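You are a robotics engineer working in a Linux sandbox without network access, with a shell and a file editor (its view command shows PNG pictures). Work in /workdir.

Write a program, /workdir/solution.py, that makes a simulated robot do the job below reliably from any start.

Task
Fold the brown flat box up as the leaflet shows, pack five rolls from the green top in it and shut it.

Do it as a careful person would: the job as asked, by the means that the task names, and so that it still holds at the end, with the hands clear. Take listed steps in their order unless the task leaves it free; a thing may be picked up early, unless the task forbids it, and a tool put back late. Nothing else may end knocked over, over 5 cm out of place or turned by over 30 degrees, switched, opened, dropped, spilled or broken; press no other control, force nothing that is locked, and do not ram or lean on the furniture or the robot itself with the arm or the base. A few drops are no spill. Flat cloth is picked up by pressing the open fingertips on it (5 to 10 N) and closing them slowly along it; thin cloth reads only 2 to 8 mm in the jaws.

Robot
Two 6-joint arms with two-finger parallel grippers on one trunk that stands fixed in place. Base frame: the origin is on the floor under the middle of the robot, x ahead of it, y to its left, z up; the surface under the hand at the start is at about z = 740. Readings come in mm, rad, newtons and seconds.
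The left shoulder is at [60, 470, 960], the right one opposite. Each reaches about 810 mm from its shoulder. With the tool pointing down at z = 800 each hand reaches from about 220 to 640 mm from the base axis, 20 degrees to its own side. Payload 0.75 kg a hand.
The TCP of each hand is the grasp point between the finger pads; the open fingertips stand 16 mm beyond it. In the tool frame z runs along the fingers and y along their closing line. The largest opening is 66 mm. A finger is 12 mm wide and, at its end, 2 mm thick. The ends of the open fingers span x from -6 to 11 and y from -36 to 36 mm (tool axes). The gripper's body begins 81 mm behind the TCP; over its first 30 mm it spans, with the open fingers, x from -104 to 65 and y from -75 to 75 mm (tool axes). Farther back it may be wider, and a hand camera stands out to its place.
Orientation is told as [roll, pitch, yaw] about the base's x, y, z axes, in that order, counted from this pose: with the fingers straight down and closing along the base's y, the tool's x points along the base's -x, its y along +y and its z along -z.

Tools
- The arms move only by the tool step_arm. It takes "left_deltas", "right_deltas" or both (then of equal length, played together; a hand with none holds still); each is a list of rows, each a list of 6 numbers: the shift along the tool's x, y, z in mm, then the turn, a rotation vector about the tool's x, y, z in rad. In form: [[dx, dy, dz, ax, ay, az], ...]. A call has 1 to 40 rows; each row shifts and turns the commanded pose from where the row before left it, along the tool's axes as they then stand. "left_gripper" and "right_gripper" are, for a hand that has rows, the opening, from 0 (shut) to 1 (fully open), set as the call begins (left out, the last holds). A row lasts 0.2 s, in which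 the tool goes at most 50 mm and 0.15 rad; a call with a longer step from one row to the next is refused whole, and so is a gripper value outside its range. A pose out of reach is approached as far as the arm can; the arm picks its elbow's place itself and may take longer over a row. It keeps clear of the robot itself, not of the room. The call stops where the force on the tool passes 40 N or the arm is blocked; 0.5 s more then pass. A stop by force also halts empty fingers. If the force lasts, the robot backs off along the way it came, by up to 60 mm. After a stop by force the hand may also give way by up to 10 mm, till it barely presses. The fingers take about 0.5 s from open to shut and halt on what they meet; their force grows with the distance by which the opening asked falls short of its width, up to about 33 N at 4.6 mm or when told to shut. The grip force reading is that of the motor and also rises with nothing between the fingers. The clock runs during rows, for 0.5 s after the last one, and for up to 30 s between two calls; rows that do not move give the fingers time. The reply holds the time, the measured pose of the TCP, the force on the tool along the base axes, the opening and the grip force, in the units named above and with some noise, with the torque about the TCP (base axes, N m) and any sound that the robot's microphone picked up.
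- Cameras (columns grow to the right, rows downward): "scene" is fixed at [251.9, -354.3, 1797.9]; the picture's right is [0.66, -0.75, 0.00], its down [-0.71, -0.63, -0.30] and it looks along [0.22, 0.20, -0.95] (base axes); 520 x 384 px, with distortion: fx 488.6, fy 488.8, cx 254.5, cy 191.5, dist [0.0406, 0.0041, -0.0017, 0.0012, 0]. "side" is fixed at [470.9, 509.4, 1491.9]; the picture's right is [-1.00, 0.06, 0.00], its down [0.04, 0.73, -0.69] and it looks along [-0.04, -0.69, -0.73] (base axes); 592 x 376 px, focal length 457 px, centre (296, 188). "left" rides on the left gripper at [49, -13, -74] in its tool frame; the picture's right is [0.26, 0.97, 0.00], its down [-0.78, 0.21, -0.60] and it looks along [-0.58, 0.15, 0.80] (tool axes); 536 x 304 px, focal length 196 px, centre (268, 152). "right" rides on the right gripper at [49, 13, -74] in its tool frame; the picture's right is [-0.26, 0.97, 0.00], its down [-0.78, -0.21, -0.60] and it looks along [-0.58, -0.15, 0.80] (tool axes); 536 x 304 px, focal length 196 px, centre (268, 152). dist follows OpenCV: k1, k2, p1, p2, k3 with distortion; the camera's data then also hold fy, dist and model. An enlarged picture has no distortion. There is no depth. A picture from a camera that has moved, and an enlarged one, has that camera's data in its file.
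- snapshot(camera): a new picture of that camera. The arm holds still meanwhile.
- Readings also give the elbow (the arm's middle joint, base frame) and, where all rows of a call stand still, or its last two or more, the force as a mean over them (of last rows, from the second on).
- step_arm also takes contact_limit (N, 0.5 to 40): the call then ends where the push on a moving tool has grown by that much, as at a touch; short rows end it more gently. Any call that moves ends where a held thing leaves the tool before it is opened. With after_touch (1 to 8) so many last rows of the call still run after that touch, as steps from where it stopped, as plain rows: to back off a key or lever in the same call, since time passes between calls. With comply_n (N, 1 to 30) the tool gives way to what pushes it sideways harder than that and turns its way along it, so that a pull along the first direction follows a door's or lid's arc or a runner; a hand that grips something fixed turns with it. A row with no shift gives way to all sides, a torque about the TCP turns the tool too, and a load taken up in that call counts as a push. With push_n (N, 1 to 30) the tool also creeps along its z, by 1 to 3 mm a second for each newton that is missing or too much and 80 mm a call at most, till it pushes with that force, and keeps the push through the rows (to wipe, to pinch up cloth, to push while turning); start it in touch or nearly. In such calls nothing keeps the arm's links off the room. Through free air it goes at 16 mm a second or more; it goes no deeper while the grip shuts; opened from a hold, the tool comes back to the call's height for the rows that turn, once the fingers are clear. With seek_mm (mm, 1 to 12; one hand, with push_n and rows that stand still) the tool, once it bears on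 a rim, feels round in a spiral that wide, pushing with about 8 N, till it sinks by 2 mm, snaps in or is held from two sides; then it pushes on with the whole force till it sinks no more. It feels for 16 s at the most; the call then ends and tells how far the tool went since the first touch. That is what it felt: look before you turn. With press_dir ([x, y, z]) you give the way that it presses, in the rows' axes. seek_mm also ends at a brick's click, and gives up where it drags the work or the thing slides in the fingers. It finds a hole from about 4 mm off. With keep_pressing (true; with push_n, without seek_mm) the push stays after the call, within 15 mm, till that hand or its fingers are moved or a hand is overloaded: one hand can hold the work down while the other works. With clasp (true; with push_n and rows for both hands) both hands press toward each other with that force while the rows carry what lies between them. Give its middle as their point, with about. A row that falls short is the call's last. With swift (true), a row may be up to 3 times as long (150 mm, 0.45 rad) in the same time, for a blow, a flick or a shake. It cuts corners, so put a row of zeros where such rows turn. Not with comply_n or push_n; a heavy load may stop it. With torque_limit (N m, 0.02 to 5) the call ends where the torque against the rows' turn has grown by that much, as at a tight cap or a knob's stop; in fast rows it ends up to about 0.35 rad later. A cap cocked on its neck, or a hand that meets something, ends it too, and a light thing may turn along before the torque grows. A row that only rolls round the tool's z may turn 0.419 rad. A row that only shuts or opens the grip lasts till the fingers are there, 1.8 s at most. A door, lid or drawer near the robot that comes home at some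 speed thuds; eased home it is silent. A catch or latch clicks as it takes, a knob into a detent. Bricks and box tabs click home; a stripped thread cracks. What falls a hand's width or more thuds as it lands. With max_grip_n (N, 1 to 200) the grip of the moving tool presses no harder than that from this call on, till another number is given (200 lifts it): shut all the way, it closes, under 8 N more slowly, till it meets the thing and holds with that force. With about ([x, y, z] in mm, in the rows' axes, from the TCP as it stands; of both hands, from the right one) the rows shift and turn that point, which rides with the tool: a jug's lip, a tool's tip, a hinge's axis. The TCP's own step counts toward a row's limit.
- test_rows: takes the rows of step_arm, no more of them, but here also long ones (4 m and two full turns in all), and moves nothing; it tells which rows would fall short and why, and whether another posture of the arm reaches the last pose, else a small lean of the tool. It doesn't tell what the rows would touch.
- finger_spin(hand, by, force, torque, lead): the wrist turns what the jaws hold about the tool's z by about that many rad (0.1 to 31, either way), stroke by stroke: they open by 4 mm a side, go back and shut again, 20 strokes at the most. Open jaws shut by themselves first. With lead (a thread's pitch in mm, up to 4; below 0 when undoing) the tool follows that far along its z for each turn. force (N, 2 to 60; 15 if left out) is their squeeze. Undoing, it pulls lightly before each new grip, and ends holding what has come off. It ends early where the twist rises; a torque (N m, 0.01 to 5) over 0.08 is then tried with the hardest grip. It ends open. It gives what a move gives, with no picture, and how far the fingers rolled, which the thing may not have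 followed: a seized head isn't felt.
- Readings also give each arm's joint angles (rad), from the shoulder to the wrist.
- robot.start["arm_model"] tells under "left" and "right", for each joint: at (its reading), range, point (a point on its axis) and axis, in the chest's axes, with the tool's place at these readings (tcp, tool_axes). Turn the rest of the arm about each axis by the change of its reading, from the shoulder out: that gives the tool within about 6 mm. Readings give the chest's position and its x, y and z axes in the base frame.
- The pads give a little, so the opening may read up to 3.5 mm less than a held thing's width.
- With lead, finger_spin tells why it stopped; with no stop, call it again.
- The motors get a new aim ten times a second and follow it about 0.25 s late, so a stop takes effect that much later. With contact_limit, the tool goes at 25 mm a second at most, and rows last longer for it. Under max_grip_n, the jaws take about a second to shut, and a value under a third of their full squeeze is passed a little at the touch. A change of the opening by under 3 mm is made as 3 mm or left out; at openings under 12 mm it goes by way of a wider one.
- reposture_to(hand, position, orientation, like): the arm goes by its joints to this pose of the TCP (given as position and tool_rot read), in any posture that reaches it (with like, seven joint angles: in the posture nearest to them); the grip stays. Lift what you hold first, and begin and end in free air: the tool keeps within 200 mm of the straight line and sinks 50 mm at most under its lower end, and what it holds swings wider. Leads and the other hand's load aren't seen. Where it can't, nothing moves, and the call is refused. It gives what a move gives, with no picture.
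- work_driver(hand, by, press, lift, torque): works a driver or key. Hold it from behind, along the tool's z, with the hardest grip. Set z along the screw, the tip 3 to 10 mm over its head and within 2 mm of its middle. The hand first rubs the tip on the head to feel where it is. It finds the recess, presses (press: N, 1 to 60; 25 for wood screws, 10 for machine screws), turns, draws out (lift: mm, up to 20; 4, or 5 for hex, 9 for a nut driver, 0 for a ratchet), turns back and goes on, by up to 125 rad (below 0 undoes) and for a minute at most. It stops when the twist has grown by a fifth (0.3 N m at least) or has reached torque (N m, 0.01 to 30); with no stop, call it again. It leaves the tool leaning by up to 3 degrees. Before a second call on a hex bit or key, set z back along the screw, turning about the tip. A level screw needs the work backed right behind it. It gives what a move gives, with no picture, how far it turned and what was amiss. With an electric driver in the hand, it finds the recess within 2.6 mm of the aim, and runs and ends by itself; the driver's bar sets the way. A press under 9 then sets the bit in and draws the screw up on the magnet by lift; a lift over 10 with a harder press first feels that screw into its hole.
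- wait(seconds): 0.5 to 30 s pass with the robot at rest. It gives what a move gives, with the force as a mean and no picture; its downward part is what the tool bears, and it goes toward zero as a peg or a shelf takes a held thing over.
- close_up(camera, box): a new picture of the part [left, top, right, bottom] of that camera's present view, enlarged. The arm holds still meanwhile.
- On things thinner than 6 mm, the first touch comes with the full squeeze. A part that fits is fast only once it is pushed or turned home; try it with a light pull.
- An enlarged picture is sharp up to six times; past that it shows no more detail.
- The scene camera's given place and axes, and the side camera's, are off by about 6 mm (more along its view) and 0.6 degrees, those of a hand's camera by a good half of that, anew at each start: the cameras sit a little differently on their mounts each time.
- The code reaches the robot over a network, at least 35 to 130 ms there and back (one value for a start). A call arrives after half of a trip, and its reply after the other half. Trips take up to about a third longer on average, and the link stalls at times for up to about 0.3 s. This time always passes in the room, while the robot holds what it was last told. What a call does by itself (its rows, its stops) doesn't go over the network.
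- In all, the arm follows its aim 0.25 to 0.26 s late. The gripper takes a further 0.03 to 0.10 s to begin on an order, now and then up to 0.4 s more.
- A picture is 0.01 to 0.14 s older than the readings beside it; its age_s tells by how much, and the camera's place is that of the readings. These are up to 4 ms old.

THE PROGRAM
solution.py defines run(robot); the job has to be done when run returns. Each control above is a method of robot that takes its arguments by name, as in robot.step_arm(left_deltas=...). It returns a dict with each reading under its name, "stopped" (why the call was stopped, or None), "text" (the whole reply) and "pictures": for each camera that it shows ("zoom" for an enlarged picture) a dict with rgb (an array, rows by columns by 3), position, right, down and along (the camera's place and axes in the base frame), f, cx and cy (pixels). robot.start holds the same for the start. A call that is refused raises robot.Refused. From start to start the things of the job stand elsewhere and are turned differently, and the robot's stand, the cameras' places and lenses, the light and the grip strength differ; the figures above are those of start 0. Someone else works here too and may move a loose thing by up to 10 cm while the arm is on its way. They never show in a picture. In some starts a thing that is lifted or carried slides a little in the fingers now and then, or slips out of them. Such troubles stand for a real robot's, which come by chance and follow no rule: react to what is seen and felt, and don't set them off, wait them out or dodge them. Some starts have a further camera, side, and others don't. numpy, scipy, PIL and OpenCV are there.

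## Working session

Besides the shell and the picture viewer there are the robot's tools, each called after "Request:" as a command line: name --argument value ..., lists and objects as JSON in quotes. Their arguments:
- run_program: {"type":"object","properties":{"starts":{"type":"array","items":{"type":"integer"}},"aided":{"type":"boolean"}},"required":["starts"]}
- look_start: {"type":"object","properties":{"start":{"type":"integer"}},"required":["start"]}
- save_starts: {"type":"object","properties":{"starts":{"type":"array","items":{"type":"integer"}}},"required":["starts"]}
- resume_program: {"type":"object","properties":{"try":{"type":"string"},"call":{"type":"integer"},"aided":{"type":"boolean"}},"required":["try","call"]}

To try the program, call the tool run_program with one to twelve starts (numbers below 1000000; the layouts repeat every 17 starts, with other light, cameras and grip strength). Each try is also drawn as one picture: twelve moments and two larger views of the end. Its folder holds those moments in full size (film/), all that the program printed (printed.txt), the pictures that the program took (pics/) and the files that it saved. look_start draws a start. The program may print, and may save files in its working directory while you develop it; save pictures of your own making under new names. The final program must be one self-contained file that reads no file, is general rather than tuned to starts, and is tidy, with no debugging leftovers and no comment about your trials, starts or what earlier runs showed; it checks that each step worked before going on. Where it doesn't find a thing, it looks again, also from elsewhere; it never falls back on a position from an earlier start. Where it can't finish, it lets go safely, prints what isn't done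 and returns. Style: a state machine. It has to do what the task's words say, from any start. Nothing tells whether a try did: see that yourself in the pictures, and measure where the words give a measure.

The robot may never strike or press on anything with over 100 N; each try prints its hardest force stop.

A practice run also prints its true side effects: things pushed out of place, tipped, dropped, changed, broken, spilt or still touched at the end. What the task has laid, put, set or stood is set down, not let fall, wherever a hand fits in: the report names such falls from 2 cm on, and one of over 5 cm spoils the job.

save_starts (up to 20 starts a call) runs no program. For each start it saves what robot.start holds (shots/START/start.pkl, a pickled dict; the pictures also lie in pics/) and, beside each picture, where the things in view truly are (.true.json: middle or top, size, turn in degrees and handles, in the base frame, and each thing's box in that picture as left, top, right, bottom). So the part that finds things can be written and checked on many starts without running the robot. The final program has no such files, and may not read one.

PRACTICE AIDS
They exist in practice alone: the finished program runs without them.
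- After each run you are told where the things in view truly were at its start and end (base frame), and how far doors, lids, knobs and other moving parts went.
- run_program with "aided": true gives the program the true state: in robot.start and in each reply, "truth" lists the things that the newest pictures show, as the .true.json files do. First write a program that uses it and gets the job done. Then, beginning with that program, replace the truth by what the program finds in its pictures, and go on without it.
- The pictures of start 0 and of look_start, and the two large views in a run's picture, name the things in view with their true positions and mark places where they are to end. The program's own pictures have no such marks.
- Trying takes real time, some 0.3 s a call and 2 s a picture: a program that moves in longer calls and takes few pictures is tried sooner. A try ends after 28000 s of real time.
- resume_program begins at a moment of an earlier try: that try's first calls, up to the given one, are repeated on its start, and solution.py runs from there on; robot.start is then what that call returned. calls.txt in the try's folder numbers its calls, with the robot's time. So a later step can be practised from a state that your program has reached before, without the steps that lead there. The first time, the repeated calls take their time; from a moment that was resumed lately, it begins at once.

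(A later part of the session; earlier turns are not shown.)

```bash
cd /workdir && ls && wc -l src/* && cat src/6_job.py
```

```text
build.py
dev
ed.py
l.sh
last.sh
lip.sh
lip2.py
lk.py
lo.sh
lock.sh
mock.py
mock_extra.py
p.sh
passes.py
pic.py
pics
pk.sh
r.sh
runs
seg.sh
shots
shut.sh
solution.py
src
src_070
src_082
src_101
src_103
src_115
src_122
src_128
start0
sum.sh
tmp
v.sh
   274 src/1_geometry.py
   373 src/2_vision.py
   119 src/3_world.py
   237 src/4_rig.py
   221 src/5_moves.py
   860 src/6_job.py
   118 src/dev.py
    20 src/x1.py
  2222 total
# ------------------------------------------------------------------------------------------------------------- job

PARKED = {"left": frame(DOWN, (300, 430, 1000)), "right": frame(DOWN, (300, -600, 1000))}
SIDES_PLACE = on_table(420, -255)
FOLDING_PLACE = on_table(395, -85)
ROLL_AREA = (210, -240), (750, 390)
ROLL_SEATS = ((48, -43), (-48, -43), (48, 37), (-48, 37), (0, -3))
EARS = {end: [f"{side} {end} ear" for side in ("near", "far")] for end in ("back", "front")}
EAR_SWEEP = 168
LOCKING_HOLD = -57
OVER_ROLLS, OVER_WALLS = 27, 62
LID_FLAPS = {"near wing": (93, 165), "far wing": (93, 165), "tuck": (55, 125)}
LOCKED = {**front_folds(90, 180), "near side": 89, "far side": 89, "near front ear": 90, "far front ear": 90}
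OPEN_FRONTS = [front_folds(front, lip) for front in range(0, 67, 6) for lip in range(0, 73, 8)]
OPEN_FRONTS += [{"front": front, "rim": rim, "inner": inner}
                for front in range(30, 67, 6) for rim in (20, 36, 50) for inner in (44, 56, 68)]
FRONT_OPTIONS = OPEN_FRONTS + [front_folds(90, 180)]
LOCK_OPTIONS = [{**LOCKED, **option, "near side": 76, "far side": 76} for option in OPEN_FRONTS] + [LOCKED]
LIP_OPTIONS = [{"rim": rim, "inner": inner} for rim in range(30, 81, 10) for inner in range(10, 81, 10)]
LID_GUESSES = [{"back": back, "lid": lid} for back, lid in ((0, 0), (24, 0), (45, 15), (52, 47), (88, 90))]
LID_OPTIONS = [{"back": back, "lid": lid} for back in range(0, 91, 6) for lid in range(0, 97, 6)]


def options_for(name):
    return [{name: fold} for fold in range(0, 101, 3)]


class Job:
    """The state machine. Each state does one step, checks it and gives the next state."""

    def __init__(self, robot):
        self.robot, self.world = robot, World()
        self.left, self.right = (Hand(name, robot, self.world) for name in ("left", "right"))
        self.left.other, self.right.other = self.right, self.left
        self.scene = View("scene", robot.start["pictures"]["scene"])
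        self.rolls, self.green, self.packed = [], None, []
        self.pinning, self.packing_place = None, None

    # ---- looking

    def park(self, *hands):
        for hand in hands or (self.left, self.right):
            if apart(hand.goal, PARKED[hand.name])[0] > 20:
                hand.travel(PARKED[hand.name], OPEN, above=230)

    def scene_view(self, points=None):
        """A picture from the scene camera, enlarged to the part that holds the points if there are any."""
        if points is None:
            picture = self.robot.snapshot(camera="scene")["pictures"]["scene"]
        else:
            self.scene.pose = self.world.camera(self.scene)
            at = self.scene.project(points)
            part = np.clip([*at.min(0), *at.max(0)], 0, [*self.scene.size] * 2)
            picture = self.robot.close_up(camera="scene", box=[int(v) for v in part])["pictures"]["zoom"]
        view = View("scene", picture)
        view.pose = self.world.camera(view)
        return view

    def box_view(self):
        return self.scene_view(apply(self.world.box(), level_grid((-190, -360), (191, 221), 20, 40).reshape(-1, 3)))

    def locate(self, yaws, guesses=({},)):
        """Finds the box anywhere in the scene camera's picture, with the best of some guesses at its folds."""
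        self.park()
        view = self.scene_view()
        near = self.world.x[:2] if self.world.x[:2].any() else vec(450, -200)
        found = [(*find_box(view, {**self.world.folds(), **guess}, near, yaws), guess) for guess in guesses]
        place, quality, guess = max(found, key=lambda entry: entry[1])
        if quality < 0.3:
            raise Setback("the box is not in the picture")
        for index, (value, sigma) in enumerate(zip(place, (20, 20, 0.06))):
            self.world.reset(index, value, sigma)
        self.world.expect(guess, 8)
        self.world.see(view)

    def observe(self, hand, options=(), slack=4.0, earlier=()):
        """Looks at the box with a hand's camera; it may have slid by about `slack` since the last look."""
        self.world.loosen(slack, slack / 4)
        view = hand.look()
        if not (self.world.see(view, options, 12, earlier) or self.world.see(view, options, 40, earlier)):
            raise Setback("the box does not look as expected")
        return view

    def look_from(self, hand, pose, options=(), slack=4.0, above=110, earlier=()):
        pose = within_reach(hand.name, pose)
        if pose is None:
            raise Setback("the box is out of reach")
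        hand.travel(pose, OPEN, above)
        return self.observe(hand, options, slack, earlier)

    def calibrate(self, hand, centre, views):
        """Looks at the box in several postures, which tells how far off the arm's joints read."""
        for offset, toward, tilt, spin in views:
            tip = apply(self.world.box(), centre) + offset
            back = unit((SHOULDER[hand.name] - tip) * (1, 1, 0))
            while spare_reach(hand.name, pointing(tip, toward, tilt, spin)) < 20:
                tip = tip + 10 * back
            self.look_from(hand, pointing(tip, toward, tilt, spin), slack=0.3)

    def list_rolls(self):
        """Finds the rolls on the green top and maps where the top is free."""
        self.park()
        grid = level_grid(*ROLL_AREA, 5, TABLE_Z)
        views = [self.scene_view(grid[::10, ::10].reshape(-1, 3))]
        self.left.travel(pointing(vec(500, 230, TABLE_Z + 220)), OPEN)
        views.append(self.left.look())
        self.rolls, green = [], np.zeros(grid.shape[:2], bool)
        for view in views:
            if len(self.rolls) + len(self.packed) < ROLLS:
                self.rolls += [roll for roll in find_rolls(view, *ROLL_AREA) if not self.in_box(roll)
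                               and all(np.linalg.norm(roll - other) > 45 for other in self.rolls)]
            card, seen = view.from_above(view.card, grid)
            green |= (card < -0.3) & seen
        for roll in self.rolls:
            green |= np.linalg.norm(grid[..., :2] - roll, axis=2) < ROLL_RADIUS + 14
        green = cv2.morphologyEx(green.astype(np.uint8), cv2.MORPH_CLOSE, np.ones((3, 3), np.uint8))
        margin = 5 * cv2.distanceTransform(green, cv2.DIST_L2, 5)
        self.green = [grid[margin > least][:, :2] for least in (ROLL_RADIUS + 10, ROLL_RADIUS - 2)]

    def rolls_in_box(self):
        view = self.look_from(self.left, self.world.box() @ pointing(vec(-40, 85, 125), -70, 5))
        middle = self.world.x[:2]
        return [roll for roll in find_rolls(view, middle - 110, middle + 110, TABLE_Z + CARD, 1.0)
                if self.in_box(roll)]

    def box_is_at(self, place, mm, degrees):
        return np.less(apart(self.world.box(), place), (mm, degrees)).all()

    def in_box(self, point):
        return is_in(self.world.box(), point)

    # ---- holding and shifting the box

    def stand_by(self, hand):
        """Takes a hand to its own side of the box, out of the other one's way."""
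        end = -1 if hand is self.right else 1
        hand.travel(self.world.box() @ pointing(vec(0, 200 * end, 110), -90 * end, 20))

    def pin(self, hand):
        """Holds the base down with a hand's open fingertips, leaning away from the other hand."""
        if self.pinning is hand:
            return
        self.unpin()
        end = -1 if hand is self.right else 1

        def pose(height):
            return self.world.box() @ pointing(vec(0, 68 * end, height + 2.3), -90 * end, 28, 180)

        self.stand_by(hand.other)
        hand.travel(pose(90), 46, settle=1, tolerance=3)
        hand.move([pose(10)], step=25, settle=1)
        self.pinning = hand
        hand.send(hand.plan([pose(2)], 4, 0.1) + hand.plan([pose(1)], 0.3, 0.1, 22))

    def unpin(self):
        hand, self.pinning = self.pinning, None
        if hand:
            start = hand.goal
            hand.send(hand.plan([up(5) @ start], 2, 0.1) + hand.plan([up(95) @ start], 30, 0.1))

    def drag_blank(self):
        """Shifts and turns the flat blank, with the fingertips pressed on it, until its near side lies handy."""
        hand = self.right
        for _ in range(4):
            turned = on_table(*self.world.x[:2], np.clip(self.world.x[2], -0.15, 0.5))
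            least_x = apply(turned, np.vstack(list(CORNERS.values())))[:, 0].min()
            by = max(266 - apply(turned, vec(-160, 0, 0))[0], min(200 - least_x, 0))
            askew = apart(turned, self.world.box())[1] > 9
            if -30 < by < 10 and not askew:
                return

            def pose(height, k=0.0):
                held = pointing(vec(0, -230 if askew else -40, height))
                return between(self.world.box(), shift(by, 0, 0) @ turned, k) @ held

            self.look_from(hand, pose(70))
            hand.move([pose(10)], step=20)
            hand.send(hand.plan([pose(2)], 4, 0.1) + hand.plan([pose(1)], 0.5, 0.1, 10)
                      + hand.plan([pose(1, k) for k in (0.3, 0.6, 1)], 12, 0.05, 10)
                      + hand.plan([pose(5, 1)], 2, 0.1) + hand.plan([pose(70, 1)], 30, 0.1))
            self.locate(self.world.x[2] + np.radians(np.arange(-60, 61, 4)))

    def bring(self, goal, mm=14, degrees=4):
        """Slides the box by its near side wall until it stands at the goal."""
        hand = self.right
        for _ in range(3):
            if self.box_is_at(goal, mm, degrees):
                return
            self.unpin()
            self.park(self.left)
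            across, fold = Across(hand, "near side"), max(self.world.fold("near side"), 84)

            def pose(width, lift=0.0):
                return up(lift) @ across.middle(36 * xz(fold) - HALF * EZ, fold - 90, width)

            hand.travel(pose(40, 45), 40)
            self.observe(hand)
            hand.move([pose(40)], step=15, settle=1)
            hand.push([pose(2)], 0)
            start = self.world.box()
            path = [between(start, goal, k) @ inverse(start) @ pose(2, 1.5) for k in np.linspace(0, 1, 6)]
            hand.push(path + [up(-1.5) @ path[-1]], step=20, twist=0.06)
            self.world.moved_to(goal)
            hand.set_width(40, rows=1)
            hand.move([pose(40, 70)])
            self.observe(hand, slack=8)
        raise Setback("the box does not come to its place")

    def hold_front(self, along, lean, height=14):
        """Takes the locked front wall in the left hand's jaws."""
        hand = self.left
        across = Across(hand, "front", along, lean)
        hand.travel(across.middle(vec(-3.5, 0, 75), 0, 36), 36)
        self.observe(hand)
        hand.move([across.middle(vec(-3.5, 0, height), 0, 36)], step=15, settle=1)
        hand.set_width(0)
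        if not 5 < hand.width < 14:
            raise Setback("the front wall is not in the jaws")

    def let_front_go(self):
        self.left.push([self.left.goal] * 2, 34, FULL_GRIP)
        self.left.move([up(65) @ self.left.goal])

    # ---- folding

    def measure_flap(self, across, name):
        """Gives a flap's fold, seen from high up outside its crease and from inside."""
        views = []
        for out, height, back, slack in ((50, 190, 50, 12), (-55, 110, 60, 0.5)):
            pose = across.middle(vec(out, 0, height), 0, OPEN) @ shift(back, 0, 0)
            views.append(self.look_from(across.hand, pose, options_for(name), slack, earlier=views))
        return self.world.fold(name)

    def fold_flap(self, name, enough, last):
        """Folds a flap over with the right hand, pass by pass, until it stays up by itself."""
        hand, reached, outer = self.right, 0.0, 0.0
        for _ in range(10):
            across = Across(hand, name, FLAP_ALONG[name])
            if self.measure_flap(across, name) >= enough - (6 if reached > last - 5 else 0):
                return
            work = FlapPass(across, name, outer)
            hand.move([work.over(70), work.over()], work.width)
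            self.observe(hand, slack=0.5)
            work = FlapPass(across, name, outer)
            work.land()
            reached = work.fold(last)
            outer = np.clip(outer + (-0.25 if work.slid else 0.4), -0.5, 1.2)
            self.world.expect({name: max(rest_after(reached), work.start)}, 10)
            self.world.expect({part: max(self.world.fold(part), 0) for part in carried_by([name]) - {name}}, 1.5)
        raise Setback(f"the {name} does not stay up")

    def sweep_ear(self, hand, name):
        """Turns an ear in, far past its place. The finger pushes low, so that the side wall doesn't give instead."""
        def pose(fold):
            return ear_pose(hand, name, fold)

        astride = ear_pose(hand, name, 0, OPEN, 32)
        hand.travel(up(65) @ astride, OPEN)
        self.observe(hand, slack=1)
        hand.move([up(10) @ ear_pose(hand, name, 0, OPEN, 32)], step=20, settle=1, tolerance=2)
        hand.push([ear_pose(hand, name, 0, gap=6)], 20, step=4, settle=1)
        for folds in np.split(np.linspace(0, EAR_SWEEP, 18), 6):
            hand.push([pose(fold) for fold in folds], step=6)
        hand.push([pose(EAR_SWEEP + 6)], step=8)
        hand.push([pose(fold) for fold in np.linspace(EAR_SWEEP, 75, 6)] + [up(75) @ pose(75)], step=15)
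        self.world.expect({name: 85, PANELS[name][0]: 72}, 6)

    def turn_ears_in(self, hand, end):
        self.bring(FOLDING_PLACE, 20, 6)
        self.pin(hand.other)
        for name in EARS[end]:
            for _ in range(3):
                if self.world.fold(name) > 72:
                    break
                self.sweep_ear(hand, name)
                self.look_from(hand, self.world.box() @ ear_view(name), options_for(name))
            else:
                raise Setback(f"the {name} does not stay in")

    def look_at_front(self):
        """Gives the folds of the front wall and of its lip, the rim with the inner wall."""
        across = Across(self.left, "front")
        self.look_from(self.left, across.outer(vec(75, 0, 120), -5) @ shift(45, 0, 0), FRONT_OPTIONS)
        return max(self.world.fold("front"), 0), max(self.world.fold("rim") + self.world.fold("inner"), 0)

    def lift_front(self, front, lip):
        """Goes under the raised lip and carries the front wall upright."""
        hand = self.left
        across = Across(hand, "front")

        def outer(point):
            return across.outer(point, -35)

        depth = min((lip_point(front, lip, 57.5)[2] - 2) / sin(50), 32)
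        path = [lip_point(front + b, l, 57.5) - depth * xz(max(front + b + l, 50)) for b, l in ((0, lip), (0, 35), (5, 50))]
        hand.travel(outer(path[0] + vec(45, 0, 25)), OPEN)
        hand.move([outer(path[0] + vec(20, 0, 1)), outer(path[0] + vec(4, 0, 0))], step=10, settle=1)
< truncated lines 343-581 >
...se(130, OVER_WALLS), pose(12, OVER_WALLS), pose(12, OVER_ROLLS)]
        hand.move(over + [up(OVER_ROLLS) @ put], step=40, settle=1, tolerance=2)

    @staticmethod
    def set_down(hand, pose):
        hand.move([up(1) @ pose], step=15, settle=1)
        if hand.pose[2, 3] > pose[2, 3] + 11:
            raise Setback("something is in the roll's way")
        hand.taken_at, held = None, hand.width > 46
        hand.set_width(60, rows=1)
        hand.move([up(70) @ pose])
        if not held:
            raise Setback("the roll has slipped from the jaws")

    def shift_roll(self, hand, index, allowed, cost):
        """Carries a roll low over the top to the best of the allowed spots that is free."""
        others = self.rolls[:index] + self.rolls[index + 1:]
        spots = [spot for area in self.green for spot in sorted(filter(allowed, area), key=cost)
                 if all(np.linalg.norm(spot - other) > 63 for other in others)]
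        self.rolls[index] = self.carry(hand, self.rolls[index], spots, others)

    @staticmethod
    def is_aside(point, margin=0):
        return (point - margin > (270, 165)).all() and np.linalg.norm(point - SHOULDER["left"][:2]) + margin < 650

    def put_aside(self, index):
        """Brings a roll on the top to the left, off the place where the box is folded and near the left hand."""
        left, right = (np.linalg.norm(self.rolls[index] - SHOULDER[name][:2]) for name in ("left", "right"))
        hand = self.right if left > max(right, 680) else self.left
        self.park(hand.other)
        if min(left, right) > 700:
            self.shift_roll(hand, index, lambda spot: np.linalg.norm(spot - SHOULDER[hand.name][:2]) < 665,
                            lambda spot: np.linalg.norm(spot - self.rolls[index]))
        if hand is self.right:
            self.shift_roll(hand, index, lambda spot: spot[0] > 330, lambda spot: np.linalg.norm(spot - (380, -10)))
            self.park(hand)
        self.shift_roll(self.left, index, lambda spot: self.is_aside(spot, 12),
                        lambda spot: 5 * abs(spot[1] - 210) + spot[0])

    # ---- states

    def survey(self):
        self.locate(np.radians(np.arange(-180, 180, 4)))
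        self.calibrate(self.right, vec(0, -70, 0), (((-60, -50, 115), 80, 0, 0), ((-20, 70, 95), 110, 20, -90),
                                                    ((-100, 40, 95), -140, 18, -130)))
        self.park(self.right)
        self.calibrate(self.left, vec(0, 150, 0), (((-20, 90, 115), -80, 20, 0), ((-90, 70, 95), -60, 15, -45),
                                                   ((20, 70, 90), -70, 35, 50)))
        return "clear"

    def clear(self):
        for _ in range(3):
            self.list_rolls()
            if len(self.rolls) < ROLLS:
                raise Setback(f"only {len(self.rolls)} rolls are to be seen")
            if all(self.is_aside(roll) for roll in self.rolls):
                return "near_side"
            for index in sorted(range(len(self.rolls)), key=lambda i: -self.rolls[i][1]):
                if not self.is_aside(self.rolls[index]):
                    self.put_aside(index)
        raise Setback("the rolls do not stay aside")

    def near_side(self):
        self.park(self.left)
        if self.world.fold("near side") < 30:
            self.drag_blank()
        self.fold_flap("near side", 78, 148)
        return "far_side"

    def far_side(self):
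        self.bring(SIDES_PLACE)
        self.fold_flap("far side", 78, 148)
        return "lip"

    def lip(self):
        self.bring(SIDES_PLACE, 35, 12)
        self.fold_flap("rim", 20, 64)
        return "back_ears"

    def back_ears(self):
        self.turn_ears_in(self.right, "back")
        return "front_ears"

    def front_ears(self):
        self.turn_ears_in(self.left, "front")
        return "front_wall"

    def front_wall(self):
        self.bring(FOLDING_PLACE, 30, 10)
        if not self.pinning:
            self.stand_by(self.right)
        for _ in range(4):
            front, lip = self.look_at_front()
            if lip > 150:
                self.unpin()
                self.right.travel(self.world.box() @ pointing(vec(88, -60, 110), 90, 24, 180))
                self.hold_front(LOCKING_HOLD, -22)
                return "lock"
            if front > 26:
                return "lip_over"
            self.pin(self.right)
            self.lift_front(front, max(lip, 15))
        raise Setback("the front wall does not stay up")

    def lip_over(self):
        self.roll_lip_over()
        self.push_lip_down()
        return "lock"

    def lock(self):
        if self.clicks < 2:
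            self.press_tabs_home()
        self.let_front_go()
        front, lip = self.look_at_front()
        if front < 84 or lip < 150 or self.clicks < 2:
            raise Setback("the front wall has not locked")
        self.world.expect(LOCKED, 1)
        return "lid_flaps"

    def lid_flaps(self):
        self.park(self.left)
        for name, (enough, last) in LID_FLAPS.items():
            if self.world.fold(name) < enough - 6:
                self.bring(on_table(418, -110), 60 if name != "near wing" or self.world.x[0] > 408 else 8, 10)
                self.fold_flap(name, enough, last)
        return "to_rolls"

    def to_rolls(self):
        if self.packing_place is None:
            self.packing_place = on_table(395, min([60] + [roll[1] - 148 for roll in self.rolls]))
        if self.box_is_at(self.packing_place, 40, 12):
            return "back_wall"
        if self.world.x[1] < -60:
            self.bring(FOLDING_PLACE, 50, 10)
            self.stand_by(self.right)
        self.hold_front(-40, -22, 30)
        start, held = self.world.box(), self.left.goal
        self.left.push([up(1) @ between(start, self.packing_place, k) @ inverse(start) @ held for k in (0.3, 0.6, 1)],
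                       step=15, settle=1)
        self.world.moved_to(self.packing_place)
        self.let_front_go()
        self.observe(self.left)
        if not self.box_is_at(self.packing_place, 30, 10):
            raise Setback("the box does not come to the rolls")
        return "back_wall"

    def back_wall(self):
        view = self.look_at_lid()
        if self.world.fold("back") < 15:
            blocking = [name for name in EARS["back"]
                        if self.world.see(view, options_for(name), 6) and self.world.fold(name) < 79]
            self.hold_front(0, 0)
            for name in blocking:
                self.sweep_ear(self.right, name)
                self.world.expect(LOCKED, 1)
            self.crease_back()
            self.let_front_go()
            self.look_at_lid()
        if self.world.fold("back") < 15:
            raise Setback("the lid does not stay off the top")
        self.park(self.right)
        return "pack"

    def crease_back(self):
        """Tips the empty box forward, goes under the lid and raises it once, so that it stays off the top."""
        left, right = self.left, self.right
        across, box, held = Across(right, "back"), self.world.box(), left.goal
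        right.travel(across.inner(vec(250, 0, 40), -45, 20), 20, above=150)

        def tipped(angle):
            return box @ about(vec(0, 83, 0), turn_deg(-EX, angle)) @ inverse(box) @ held

        left.push([tipped(angle) for angle in (5, 10, 17)], twist=0.06)
        right.push([paddle(across, back, lid, width=20) for back, lid in ((14, 0), (20, 2), (25, 4))], step=16)
        left.push([tipped(angle) for angle in (12, 6, 0)], twist=0.06, press=3)
        rise = (33, 7), (42, 9), (52, 11), (62, 12), (72, 12), (80, 12)
        right.push([paddle(across, back, lid, width=20) for back, lid in rise], step=14)
        right.push([paddle(across, back, lid, width=20) for back, lid in rise[-2::-1] + ((22, 3), (12, 0))]
                   + [across.inner(vec(260, 0, 45), -45, 20)], step=20)
        self.world.expect({"back": 24, "lid": 0}, 8)

    def look_at_lid(self):
        pose = self.world.box() @ pointing(vec(-150, -170, 200), 20, 5)
        return self.look_from(self.right, pose, LID_OPTIONS, above=200)

    def pack(self):
        for _ in range(2 * ROLLS):
            inside = self.rolls_in_box()
            seats = {seat: apply(self.world.box(), vec(*seat, 0))[:2] for seat in ROLL_SEATS}
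            self.packed = [seat for seat in self.packed if any(np.linalg.norm(seats[seat] - roll) < 14 for roll in inside)]
            if len(self.packed) == ROLLS:
                return "shut"
            strays = [roll for roll in inside if all(np.linalg.norm(seats[seat] - roll) >= 14 for seat in self.packed)]
            if not (strays or self.rolls):
                self.list_rolls()
            if not (strays or self.rolls):
                raise Setback("a roll is missing")
            seat = next(seat for seat in ROLL_SEATS if seat not in self.packed)
            for roll in strays or self.rolls:
                others = [other for other in inside + self.rolls if other is not roll]
                if self.plan_carry(self.left, roll, [seats[seat]], others):
                    break
            else:
                if not strays:
                    self.put_aside(0)
                    continue
            self.rolls = [other for other in self.rolls if other is not roll]
            self.carry(self.left, roll, [seats[seat]], others)
            self.packed.append(seat)
        raise Setback("the rolls do not stay in their places")

    def shut(self):
        self.look_at_lid()
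        back, lid = self.world.fold("back"), self.world.fold("lid")
        if lid < 25 and not self.box_is_at(self.packing_place, 45, 15):
            return "to_rolls"
        front, behind = Across(self.left, "front"), Across(self.right, "back")
        self.look_from(self.left, poke(front, 125, 80, -35))
        self.left.move([poke(front, 100, 42), poke(front, 83, 42)], 0, step=12, settle=1)
        self.right.travel(behind.inner(vec(260, 0, 45), -45, 20), 20, above=200)
        if lid < 25:
            self.swing_lid_up(behind, back + 0.7 * lid - 9)
        else:
            self.push_back_wall_up(behind, back, lid)
        for rise in (36, 30, 25):
            reached = self.lower_lid(behind, rise)
        if reached > 33:
            raise Setback("the lid's wings do not go in")
        self.tuck_in(front, behind, reached)
        for rise in (7, 3):
            self.lower_lid(behind, rise)
        off = paddle(behind, 90, 84, 48)
        self.right.send(self.right.plan([off], 1, 0.1) + self.right.plan([off @ shift(0, 0, -70)], 20, 0.1))
        self.world.expect({"back": 88, "lid": 90, "tuck": 88, "near wing": 88, "far wing": 88,
                           "near back ear": 90, "far back ear": 90}, 2)
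        return "check"

    def check(self):
        hand = self.left

        def pose(height):
            return self.world.box() @ pointing(vec(0, 55, height), 0, 0, 90)

        self.park(self.right)
        for least in (-9, 3, 6):
            self.look_from(hand, self.world.box() @ pointing(vec(-30, 150, 110), -70, 10), LID_OPTIONS)
            gap = 180 - self.world.fold("back") - self.world.fold("lid")
            if gap > 14:
                break
            if gap < least:
                self.park()
                return "done"
            hand.travel(pose(100), 50)
            hand.move([pose(90)], step=10, settle=1)
            hand.push([pose(60), pose(54)], step=4, press=2 + max(least, 0), settle=2)
            hand.send(hand.plan([pose(60)], 2, 0.1) + hand.plan([pose(110)], 25, 0.1))
        raise Setback("the lid does not stay shut")

    def let_go(self):
        """Sets down what is carried, opens both hands and lifts them clear."""
        self.pinning = None
        for hand in (self.left, self.right):
            hand.drop_plans()
            back, hand.taken_at = hand.taken_at, None
            if back is not None and hand.width > 46:
                hand.travel(up(30) @ back, above=90)
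                self.set_down(hand, back)
            elif hand.pose[2, 3] < TABLE_Z + 130:
                hand.set_width(min(max(hand.width + 12, 30), OPEN), grip=FULL_GRIP)
                hand.move([hand.pose @ shift(0, 0, -75)], step=15)

    def recover(self, unsure):
        """Lets go, finds the box again and measures the folds that were being worked on."""
        self.let_go()
        guesses = LID_GUESSES if LID_OPTIONS in unsure else [{}]
        self.locate(self.world.x[2] + np.radians(np.arange(-45, 46, 3)), guesses)
        if unsure:
            view = self.box_view()
            for options in unsure:
                self.world.see(view, options, reach=24)


Step = collections.namedtuple("Step", "words retry unsure")
STEPS = {
    "survey": Step("finding the box", "survey", []),
    "clear": Step("putting the rolls aside", "clear", []),
    "near_side": Step("folding up the near side", "near_side", [options_for("near side")]),
    "far_side": Step("folding up the far side", "far_side", [options_for("far side")]),
    "lip": Step("creasing the front wall's lip", "lip", [FRONT_OPTIONS]),
    "back_ears": Step("turning in the back ears", "back_ears", [options_for(ear) for ear in EARS["back"]]),
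    "front_ears": Step("turning in the front ears", "front_ears", [options_for(ear) for ear in EARS["front"]]),
    "front_wall": Step("folding up the front wall", "front_wall", [FRONT_OPTIONS]),
    "lip_over": Step("folding the lip over", "front_wall", [LOCK_OPTIONS]),
    "lock": Step("locking the front wall", "front_wall", [LOCK_OPTIONS]),
    "lid_flaps": Step("folding the lid's flaps", "lid_flaps", [options_for(flap) for flap in LID_FLAPS]),
    "to_rolls": Step("bringing the box to the rolls", "to_rolls", []),
    "back_wall": Step("creasing the back wall", "to_rolls", [LID_OPTIONS]),
    "pack": Step("packing the rolls", "to_rolls", []),
    "shut": Step("shutting the lid", "shut", [LID_OPTIONS, options_for("tuck")]),
    "check": Step("pressing the lid home", "shut", [LID_OPTIONS, options_for("tuck")]),
}
TRIES = 6


def run(robot, job=None, state="survey"):
    job = job or Job(robot)
    setbacks, failed = collections.Counter(), None
    while state != "done" and max(setbacks.values(), default=0) < TRIES:
        try:
            if failed:
                job.recover(STEPS[failed].unsure)
            failed = None
            state = getattr(job, state)()
        except (Setback, robot.Refused) as trouble:
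            failed = failed or state
            print(f"Setback in {STEPS[failed].words}: {trouble}")
            setbacks[failed] += 1
            state = STEPS[failed].retry
    if state == "done":
        print("The box is folded, packed with five rolls and shut.")
        return
    with contextlib.suppress(Setback, robot.Refused):
        job.let_go()
        job.park()
    print("Not done:", ", ".join(step.words for step in list(STEPS.values())[list(STEPS).index(state):]))
```

```bash
cd /workdir && sed -n 340,585p src/6_job.py
```

```text
            fold_to(((92, max(lip, 40), -32), (92, 60, -30)), 50)
            fold_to(((92, 82, -28),), 50)
        else:
            hand.move([across.outer(vec(140, 0, 40), -42), across.outer(vec(70, 0, 24), -42)], OPEN, step=15, settle=1)
            hand.push([across.outer(vec(1, 0, 28), -42)], step=4, settle=1)
            hand.push([across.outer(vec(1, 0, 36), -28, 46)], 46, step=4)
        self.let_side_go("near side")
        self.hold_side("far side")
        self.let_side_go("far side")
        self.world.expect({**LOCKED, **front_folds(90, 82)}, 3)
        self.observe(self.right, LIP_OPTIONS)

    def push_lip_down(self):
        """Leads the inner wall down to the front wall; where its edge jams, the jaws are rolled to lift it."""
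        hand = self.left
        across, press = Across(hand, "front", LOCKING_HOLD), 3.0

        def lead(fold, roll, r):
            point = lip_point(90, fold, r) + 3 * xz(roll) * np.clip((150 - fold) / 40, 0, 1)
            top = vec(HALF, 0, WALL) - point
            width = max(top[0] / cos(roll), top @ xz(roll - PAD_SLOPE))
            pose = across.inner(point, roll, width, np.interp(roll, (-20, 0), (-10, -22)))
            hand.push([pose], width if fold < 180 else 0, FULL_GRIP, step=4, twist=0.06, press=press,
                      at=-across.side * width / 2 * (fold < 150))
            return np.clip(press + 0.35 * (hand.pose[2, 3] - pose[2, 3]), -2, 9)

        def squeeze():
            width = max(hand.width + 6, 16)
            hand.push([across.inner(vec(-3.5 - width / 2, 0, 18), 0, width, -22)], width, twist=0.06, settle=1,
                      tolerance=4)
            hand.set_width(0, rows=3)

        for stage in ((92, -25, 36), (112, -20, 37), (130, -14, 38), (145, -8, 39), (160, -3, 40), (180, 0, 40)):
            press = lead(*stage)
        squeeze()
        for _ in range(2):
            if hand.width > 13:
                for stage in ((154, 6, 50), (160, 14, 52), (180, 14, 52)):
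                    press = lead(*stage)
                squeeze()
        if hand.width > 13:
            raise Setback("the inner wall does not come to the front wall")

    def press_tabs_home(self):
        """Presses on the ridge of the two front walls while the left hand works them, until the tabs click."""
        hand = self.right

        def pose(y, z):
            return self.world.box() @ pointing(vec(88, y + 0.6, z + 0.5), 90, 26, 202)

        def on_ridge():
            return hand.pose[2, 3] > pose(80, 51)[2, 3]

        self.world.expect(LOCKED, 0.5)
        self.world.expect({"rim": 70, "inner": 110}, 4)
        for y in (79, 82, 76):
            self.look_from(hand, pose(66, 100), slack=8)
            hand.move([pose(y, 63)], 0, step=6, settle=3, tolerance=1.5)
            hand.send(hand.plan([pose(y, 57)], 1.5, 0.1) + hand.plan([pose(y, 56)], 0.3, 0.1, 6))
            for z, press in ((55, 15), (54.7, 19), (54.4, 22)):
                if on_ridge() and self.clicks < 2:
                    with contextlib.suppress(Setback):
                        hand.push([pose(y, z)], step=0.15, press=press)
                if on_ridge() and self.clicks < 2:
                    self.work_walls()
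            hand.drop_plans()
            hand.move([hand.pose @ shift(0, 0, -back) for back in (2, 4, 60)], step=15)
            if self.clicks >= 2:
                break
        hand.move([pose(20, 115)])

    def work_walls(self):
        """Rolls the jaws that hold the two front walls, which drags the inner one down. Then they take a new grip
        or, once the tabs are home, come up out of the slots' way while the box is still held down."""
        hand, held = self.left, self.left.goal
        for roll in (6, 12):
            if self.clicks < 2:
                hand.push([about(held[:3, 3], turn_deg(self.world.box()[:3, 0], roll)) @ held], twist=0.03, press=4)
        hand.push([hand.goal] * 2, 22)
        if self.clicks < 2:
            hand.push([held], twist=0.08)
            hand.set_width(0, rows=3)
        else:
            hand.push([up(18) @ held], step=6, twist=0.08)

    @property
    def clicks(self):
        return self.left.clicks + self.right.clicks

    # ---- lid

    def swing_lid_up(self, across, low):
        """Goes under the open lid and carries it over the upright back wall."""
        hand = self.right
        hand.move([paddle(across, low, 0, width=20)], step=16)
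        rise = [stage for stage in ((25, 4), (33, 7), (42, 9), (52, 11), (62, 12), (72, 12), (82, 12), (90, 13))
                if stage[0] > low + 5]
        hand.push([paddle(across, *stage, width=np.interp(stage[0], (25, 55), (20, OPEN))) for stage in rise], OPEN,
                  step=14)
        for stages in (((22, 122), (29, 100), (35, 76)), ((40, 58), (46, 53))):
            hand.push([paddle(across, 90, lid, at) for lid, at in stages], step=8, settle=1)

    def push_back_wall_up(self, across, back, lid):
        """Sets the back wall upright under a lid that is folded already, and slides one finger up onto the lid."""
        hand = self.right
        path = [across.inner(44 * xz(fold) + 4.5 * EX, -45, 20) for fold in np.linspace(back - 30, 91, 6)]
        hand.move([shift(*across.frame[:3, 0] * 50) @ path[0], path[0]], step=25, settle=1)
        hand.push(path, step=5, settle=1)
        hand.push([across.inner(vec(3, 0, WALL + 2), -45, 20)], step=3)
        for at, width in ((8, 20), (22, 35), (36, 50), (50, OPEN)):
            hand.push([paddle(across, 90, lid + 4, at, width)], width, step=5)

    def lower_lid(self, across, rise):
        """Presses the lid down, as hard as its wings need, until it is open by this angle; gives the angle reached."""
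        hand, goal, press = self.right, paddle(across, 90, 90 - rise, 48), self.right.press
        fingertip = TIP - across.side * OPEN / 2 * EY
        for _ in range(4):
            hand.push([goal], step=3, press=press, at=-across.side * OPEN / 2)
            miss = (apply(hand.pose, fingertip) - apply(goal, fingertip)) @ across.frame[:3, :3] @ xz(90 - rise)
            if miss < 1.5 or press >= 18:
                break
            press = min(press + 0.6 * miss, 18)
        return rise + math.degrees(miss / 48)

    def tuck_in(self, front, behind, rise):
        """Holds the tuck flap bent in while the lid comes down, until its end is behind the front wall."""
        hand, tuck = self.left, self.world.fold("tuck")
        hand.move([poke(front, 115, 50), poke(front, 115, 105), poke(front, *tuck_face(rise, tuck, 32, 10))],
                  step=15, settle=1)
        for folds in ((tuck, 80, 100), (118,)):
            hand.push([poke(front, *tuck_face(rise, fold, 32)) for fold in folds], step=6, settle=1)
        for aim, fold, r in ((20, 118, 30), (16, 114, 27), (12, 108, 22)):
            rise = max(self.lower_lid(behind, aim), 12)
            hand.push([poke(front, *tuck_face(rise, fold, r))], step=4)
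        hand.move([poke(front, 100, 68), poke(front, 130, 100)], step=15)

    # ---- rolls

    def plan_carry(self, hand, roll, spots, others):
        """The least tilted poses to take a roll and to put it on the first of the spots within reach, or None."""
        for tilt in range(0, 53, 4):
            take = roll_hold(hand.name, roll, tilt, others, self.world.box())
            for spot in () if take is None else spots:
                put = roll_hold(hand.name, spot, tilt, others, self.world.box())
                if put is not None:
                    return take, put, spot
        return None

    def carry(self, hand, roll, spots, others):
        """Takes a roll, carries it no higher than it must and sets it down on one of the spots; gives that spot."""
        aimed = None
        for _ in range(5):
            plan = self.plan_carry(hand, roll, spots, others)
            if plan is None:
                raise Setback("a roll cannot be carried to its place")
            take, put, spot = plan
            if aimed is not None and np.linalg.norm(roll - aimed) < 20:
                break
            hand.travel(up(42) @ take @ shift(12, 0, -18), OPEN, above=100)
            seen = find_rolls(hand.look(), roll - 110, roll + 110, floor_at(self.world.box(), roll), 1.0)
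            others = [nearest(seen, other, 25) for other in others]
            seen = [found for found in seen if all(np.linalg.norm(found - other) > 25 for other in others)]
            if not seen:
                raise Setback("a roll is not where it was")
            aimed, roll = roll, nearest(seen, roll)
        else:
            raise Setback("a roll does not stay where it is")
        hand.move([up(50) @ take, up(22) @ take], settle=2, tolerance=2.5)
        hand.push([take], step=15)
        if hand.pose[2, 3] > take[2, 3] + 9:
            raise Setback("something is in the fingers' way")
        hand.settle(1, 2.5)
        hand.set_width(0)
        if not 48 < hand.width < 57:
            raise Setback("the roll is not in the jaws")
        high = up(hand.pose[2, 3] - take[2, 3])
        hand.taken_at, put = high @ take, high @ put
        if self.in_box(spot) and not self.in_box(roll):
            self.lift_over_wall(hand, put, spot)
        else:
            hand.travel(up(OVER_ROLLS) @ put, above=OVER_ROLLS + 23, settle=1, tolerance=2)
        self.set_down(hand, put)
        return spot

    def lift_over_wall(self, hand, put, spot):
        """Brings a roll low up to the box, sees that the box is still there and lifts the roll over the front wall."""
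        box = self.world.box()
        local = apply(inverse(box), vec(*spot, 0))

        def pose(y, z):
            return frame(pos=box[:3, :3] @ vec(-0.4 * local[0], y - local[1], z)) @ put

        hand.travel(pose(145, OVER_ROLLS), above=OVER_ROLLS + 23)
        view = self.box_view()
        if outline_clash(view, self.world.box_in(view), panel_frames(self.world.folds())) > 0.5:
            raise Setback("the box has been moved")
        over = [pose(140, OVER_WALLS - 8), pose(130, OVER_WALLS), pose(12, OVER_WALLS), pose(12, OVER_ROLLS)]
        hand.move(over + [up(OVER_ROLLS) @ put], step=40, settle=1, tolerance=2)

    @staticmethod
    def set_down(hand, pose):
        hand.move([up(1) @ pose], step=15, settle=1)
        if hand.pose[2, 3] > pose[2, 3] + 11:
            raise Setback("something is in the roll's way")
        hand.taken_at, held = None, hand.width > 46
        hand.set_width(60, rows=1)
        hand.move([up(70) @ pose])
        if not held:
            raise Setback("the roll has slipped from the jaws")

    def shift_roll(self, hand, index, allowed, cost):
        """Carries a roll low over the top to the best of the allowed spots that is free."""
        others = self.rolls[:index] + self.rolls[index + 1:]
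        spots = [spot for area in self.green for spot in sorted(filter(allowed, area), key=cost)
                 if all(np.linalg.norm(spot - other) > 63 for other in others)]
        self.rolls[index] = self.carry(hand, self.rolls[index], spots, others)

    @staticmethod
    def is_aside(point, margin=0):
        return (point - margin > (270, 165)).all() and np.linalg.norm(point - SHOULDER["left"][:2]) + margin < 650

    def put_aside(self, index):
        """Brings a roll on the top to the left, off the place where the box is folded and near the left hand."""
        left, right = (np.linalg.norm(self.rolls[index] - SHOULDER[name][:2]) for name in ("left", "right"))
        hand = self.right if left > max(right, 680) else self.left
        self.park(hand.other)
        if min(left, right) > 700:
            self.shift_roll(hand, index, lambda spot: np.linalg.norm(spot - SHOULDER[hand.name][:2]) < 665,
                            lambda spot: np.linalg.norm(spot - self.rolls[index]))
        if hand is self.right:
            self.shift_roll(hand, index, lambda spot: spot[0] > 330, lambda spot: np.linalg.norm(spot - (380, -10)))
            self.park(hand)
        self.shift_roll(self.left, index, lambda spot: self.is_aside(spot, 12),
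                        lambda spot: 5 * abs(spot[1] - 210) + spot[0])

    # ---- states

    def survey(self):
        self.locate(np.radians(np.arange(-180, 180, 4)))
        self.calibrate(self.right, vec(0, -70, 0), (((-60, -50, 115), 80, 0, 0), ((-20, 70, 95), 110, 20, -90),
                                                    ((-100, 40, 95), -140, 18, -130)))
        self.park(self.right)
        self.calibrate(self.left, vec(0, 150, 0), (((-20, 90, 115), -80, 20, 0), ((-90, 70, 95), -60, 15, -45),
                                                   ((20, 70, 90), -70, 35, 50)))
        return "clear"
```

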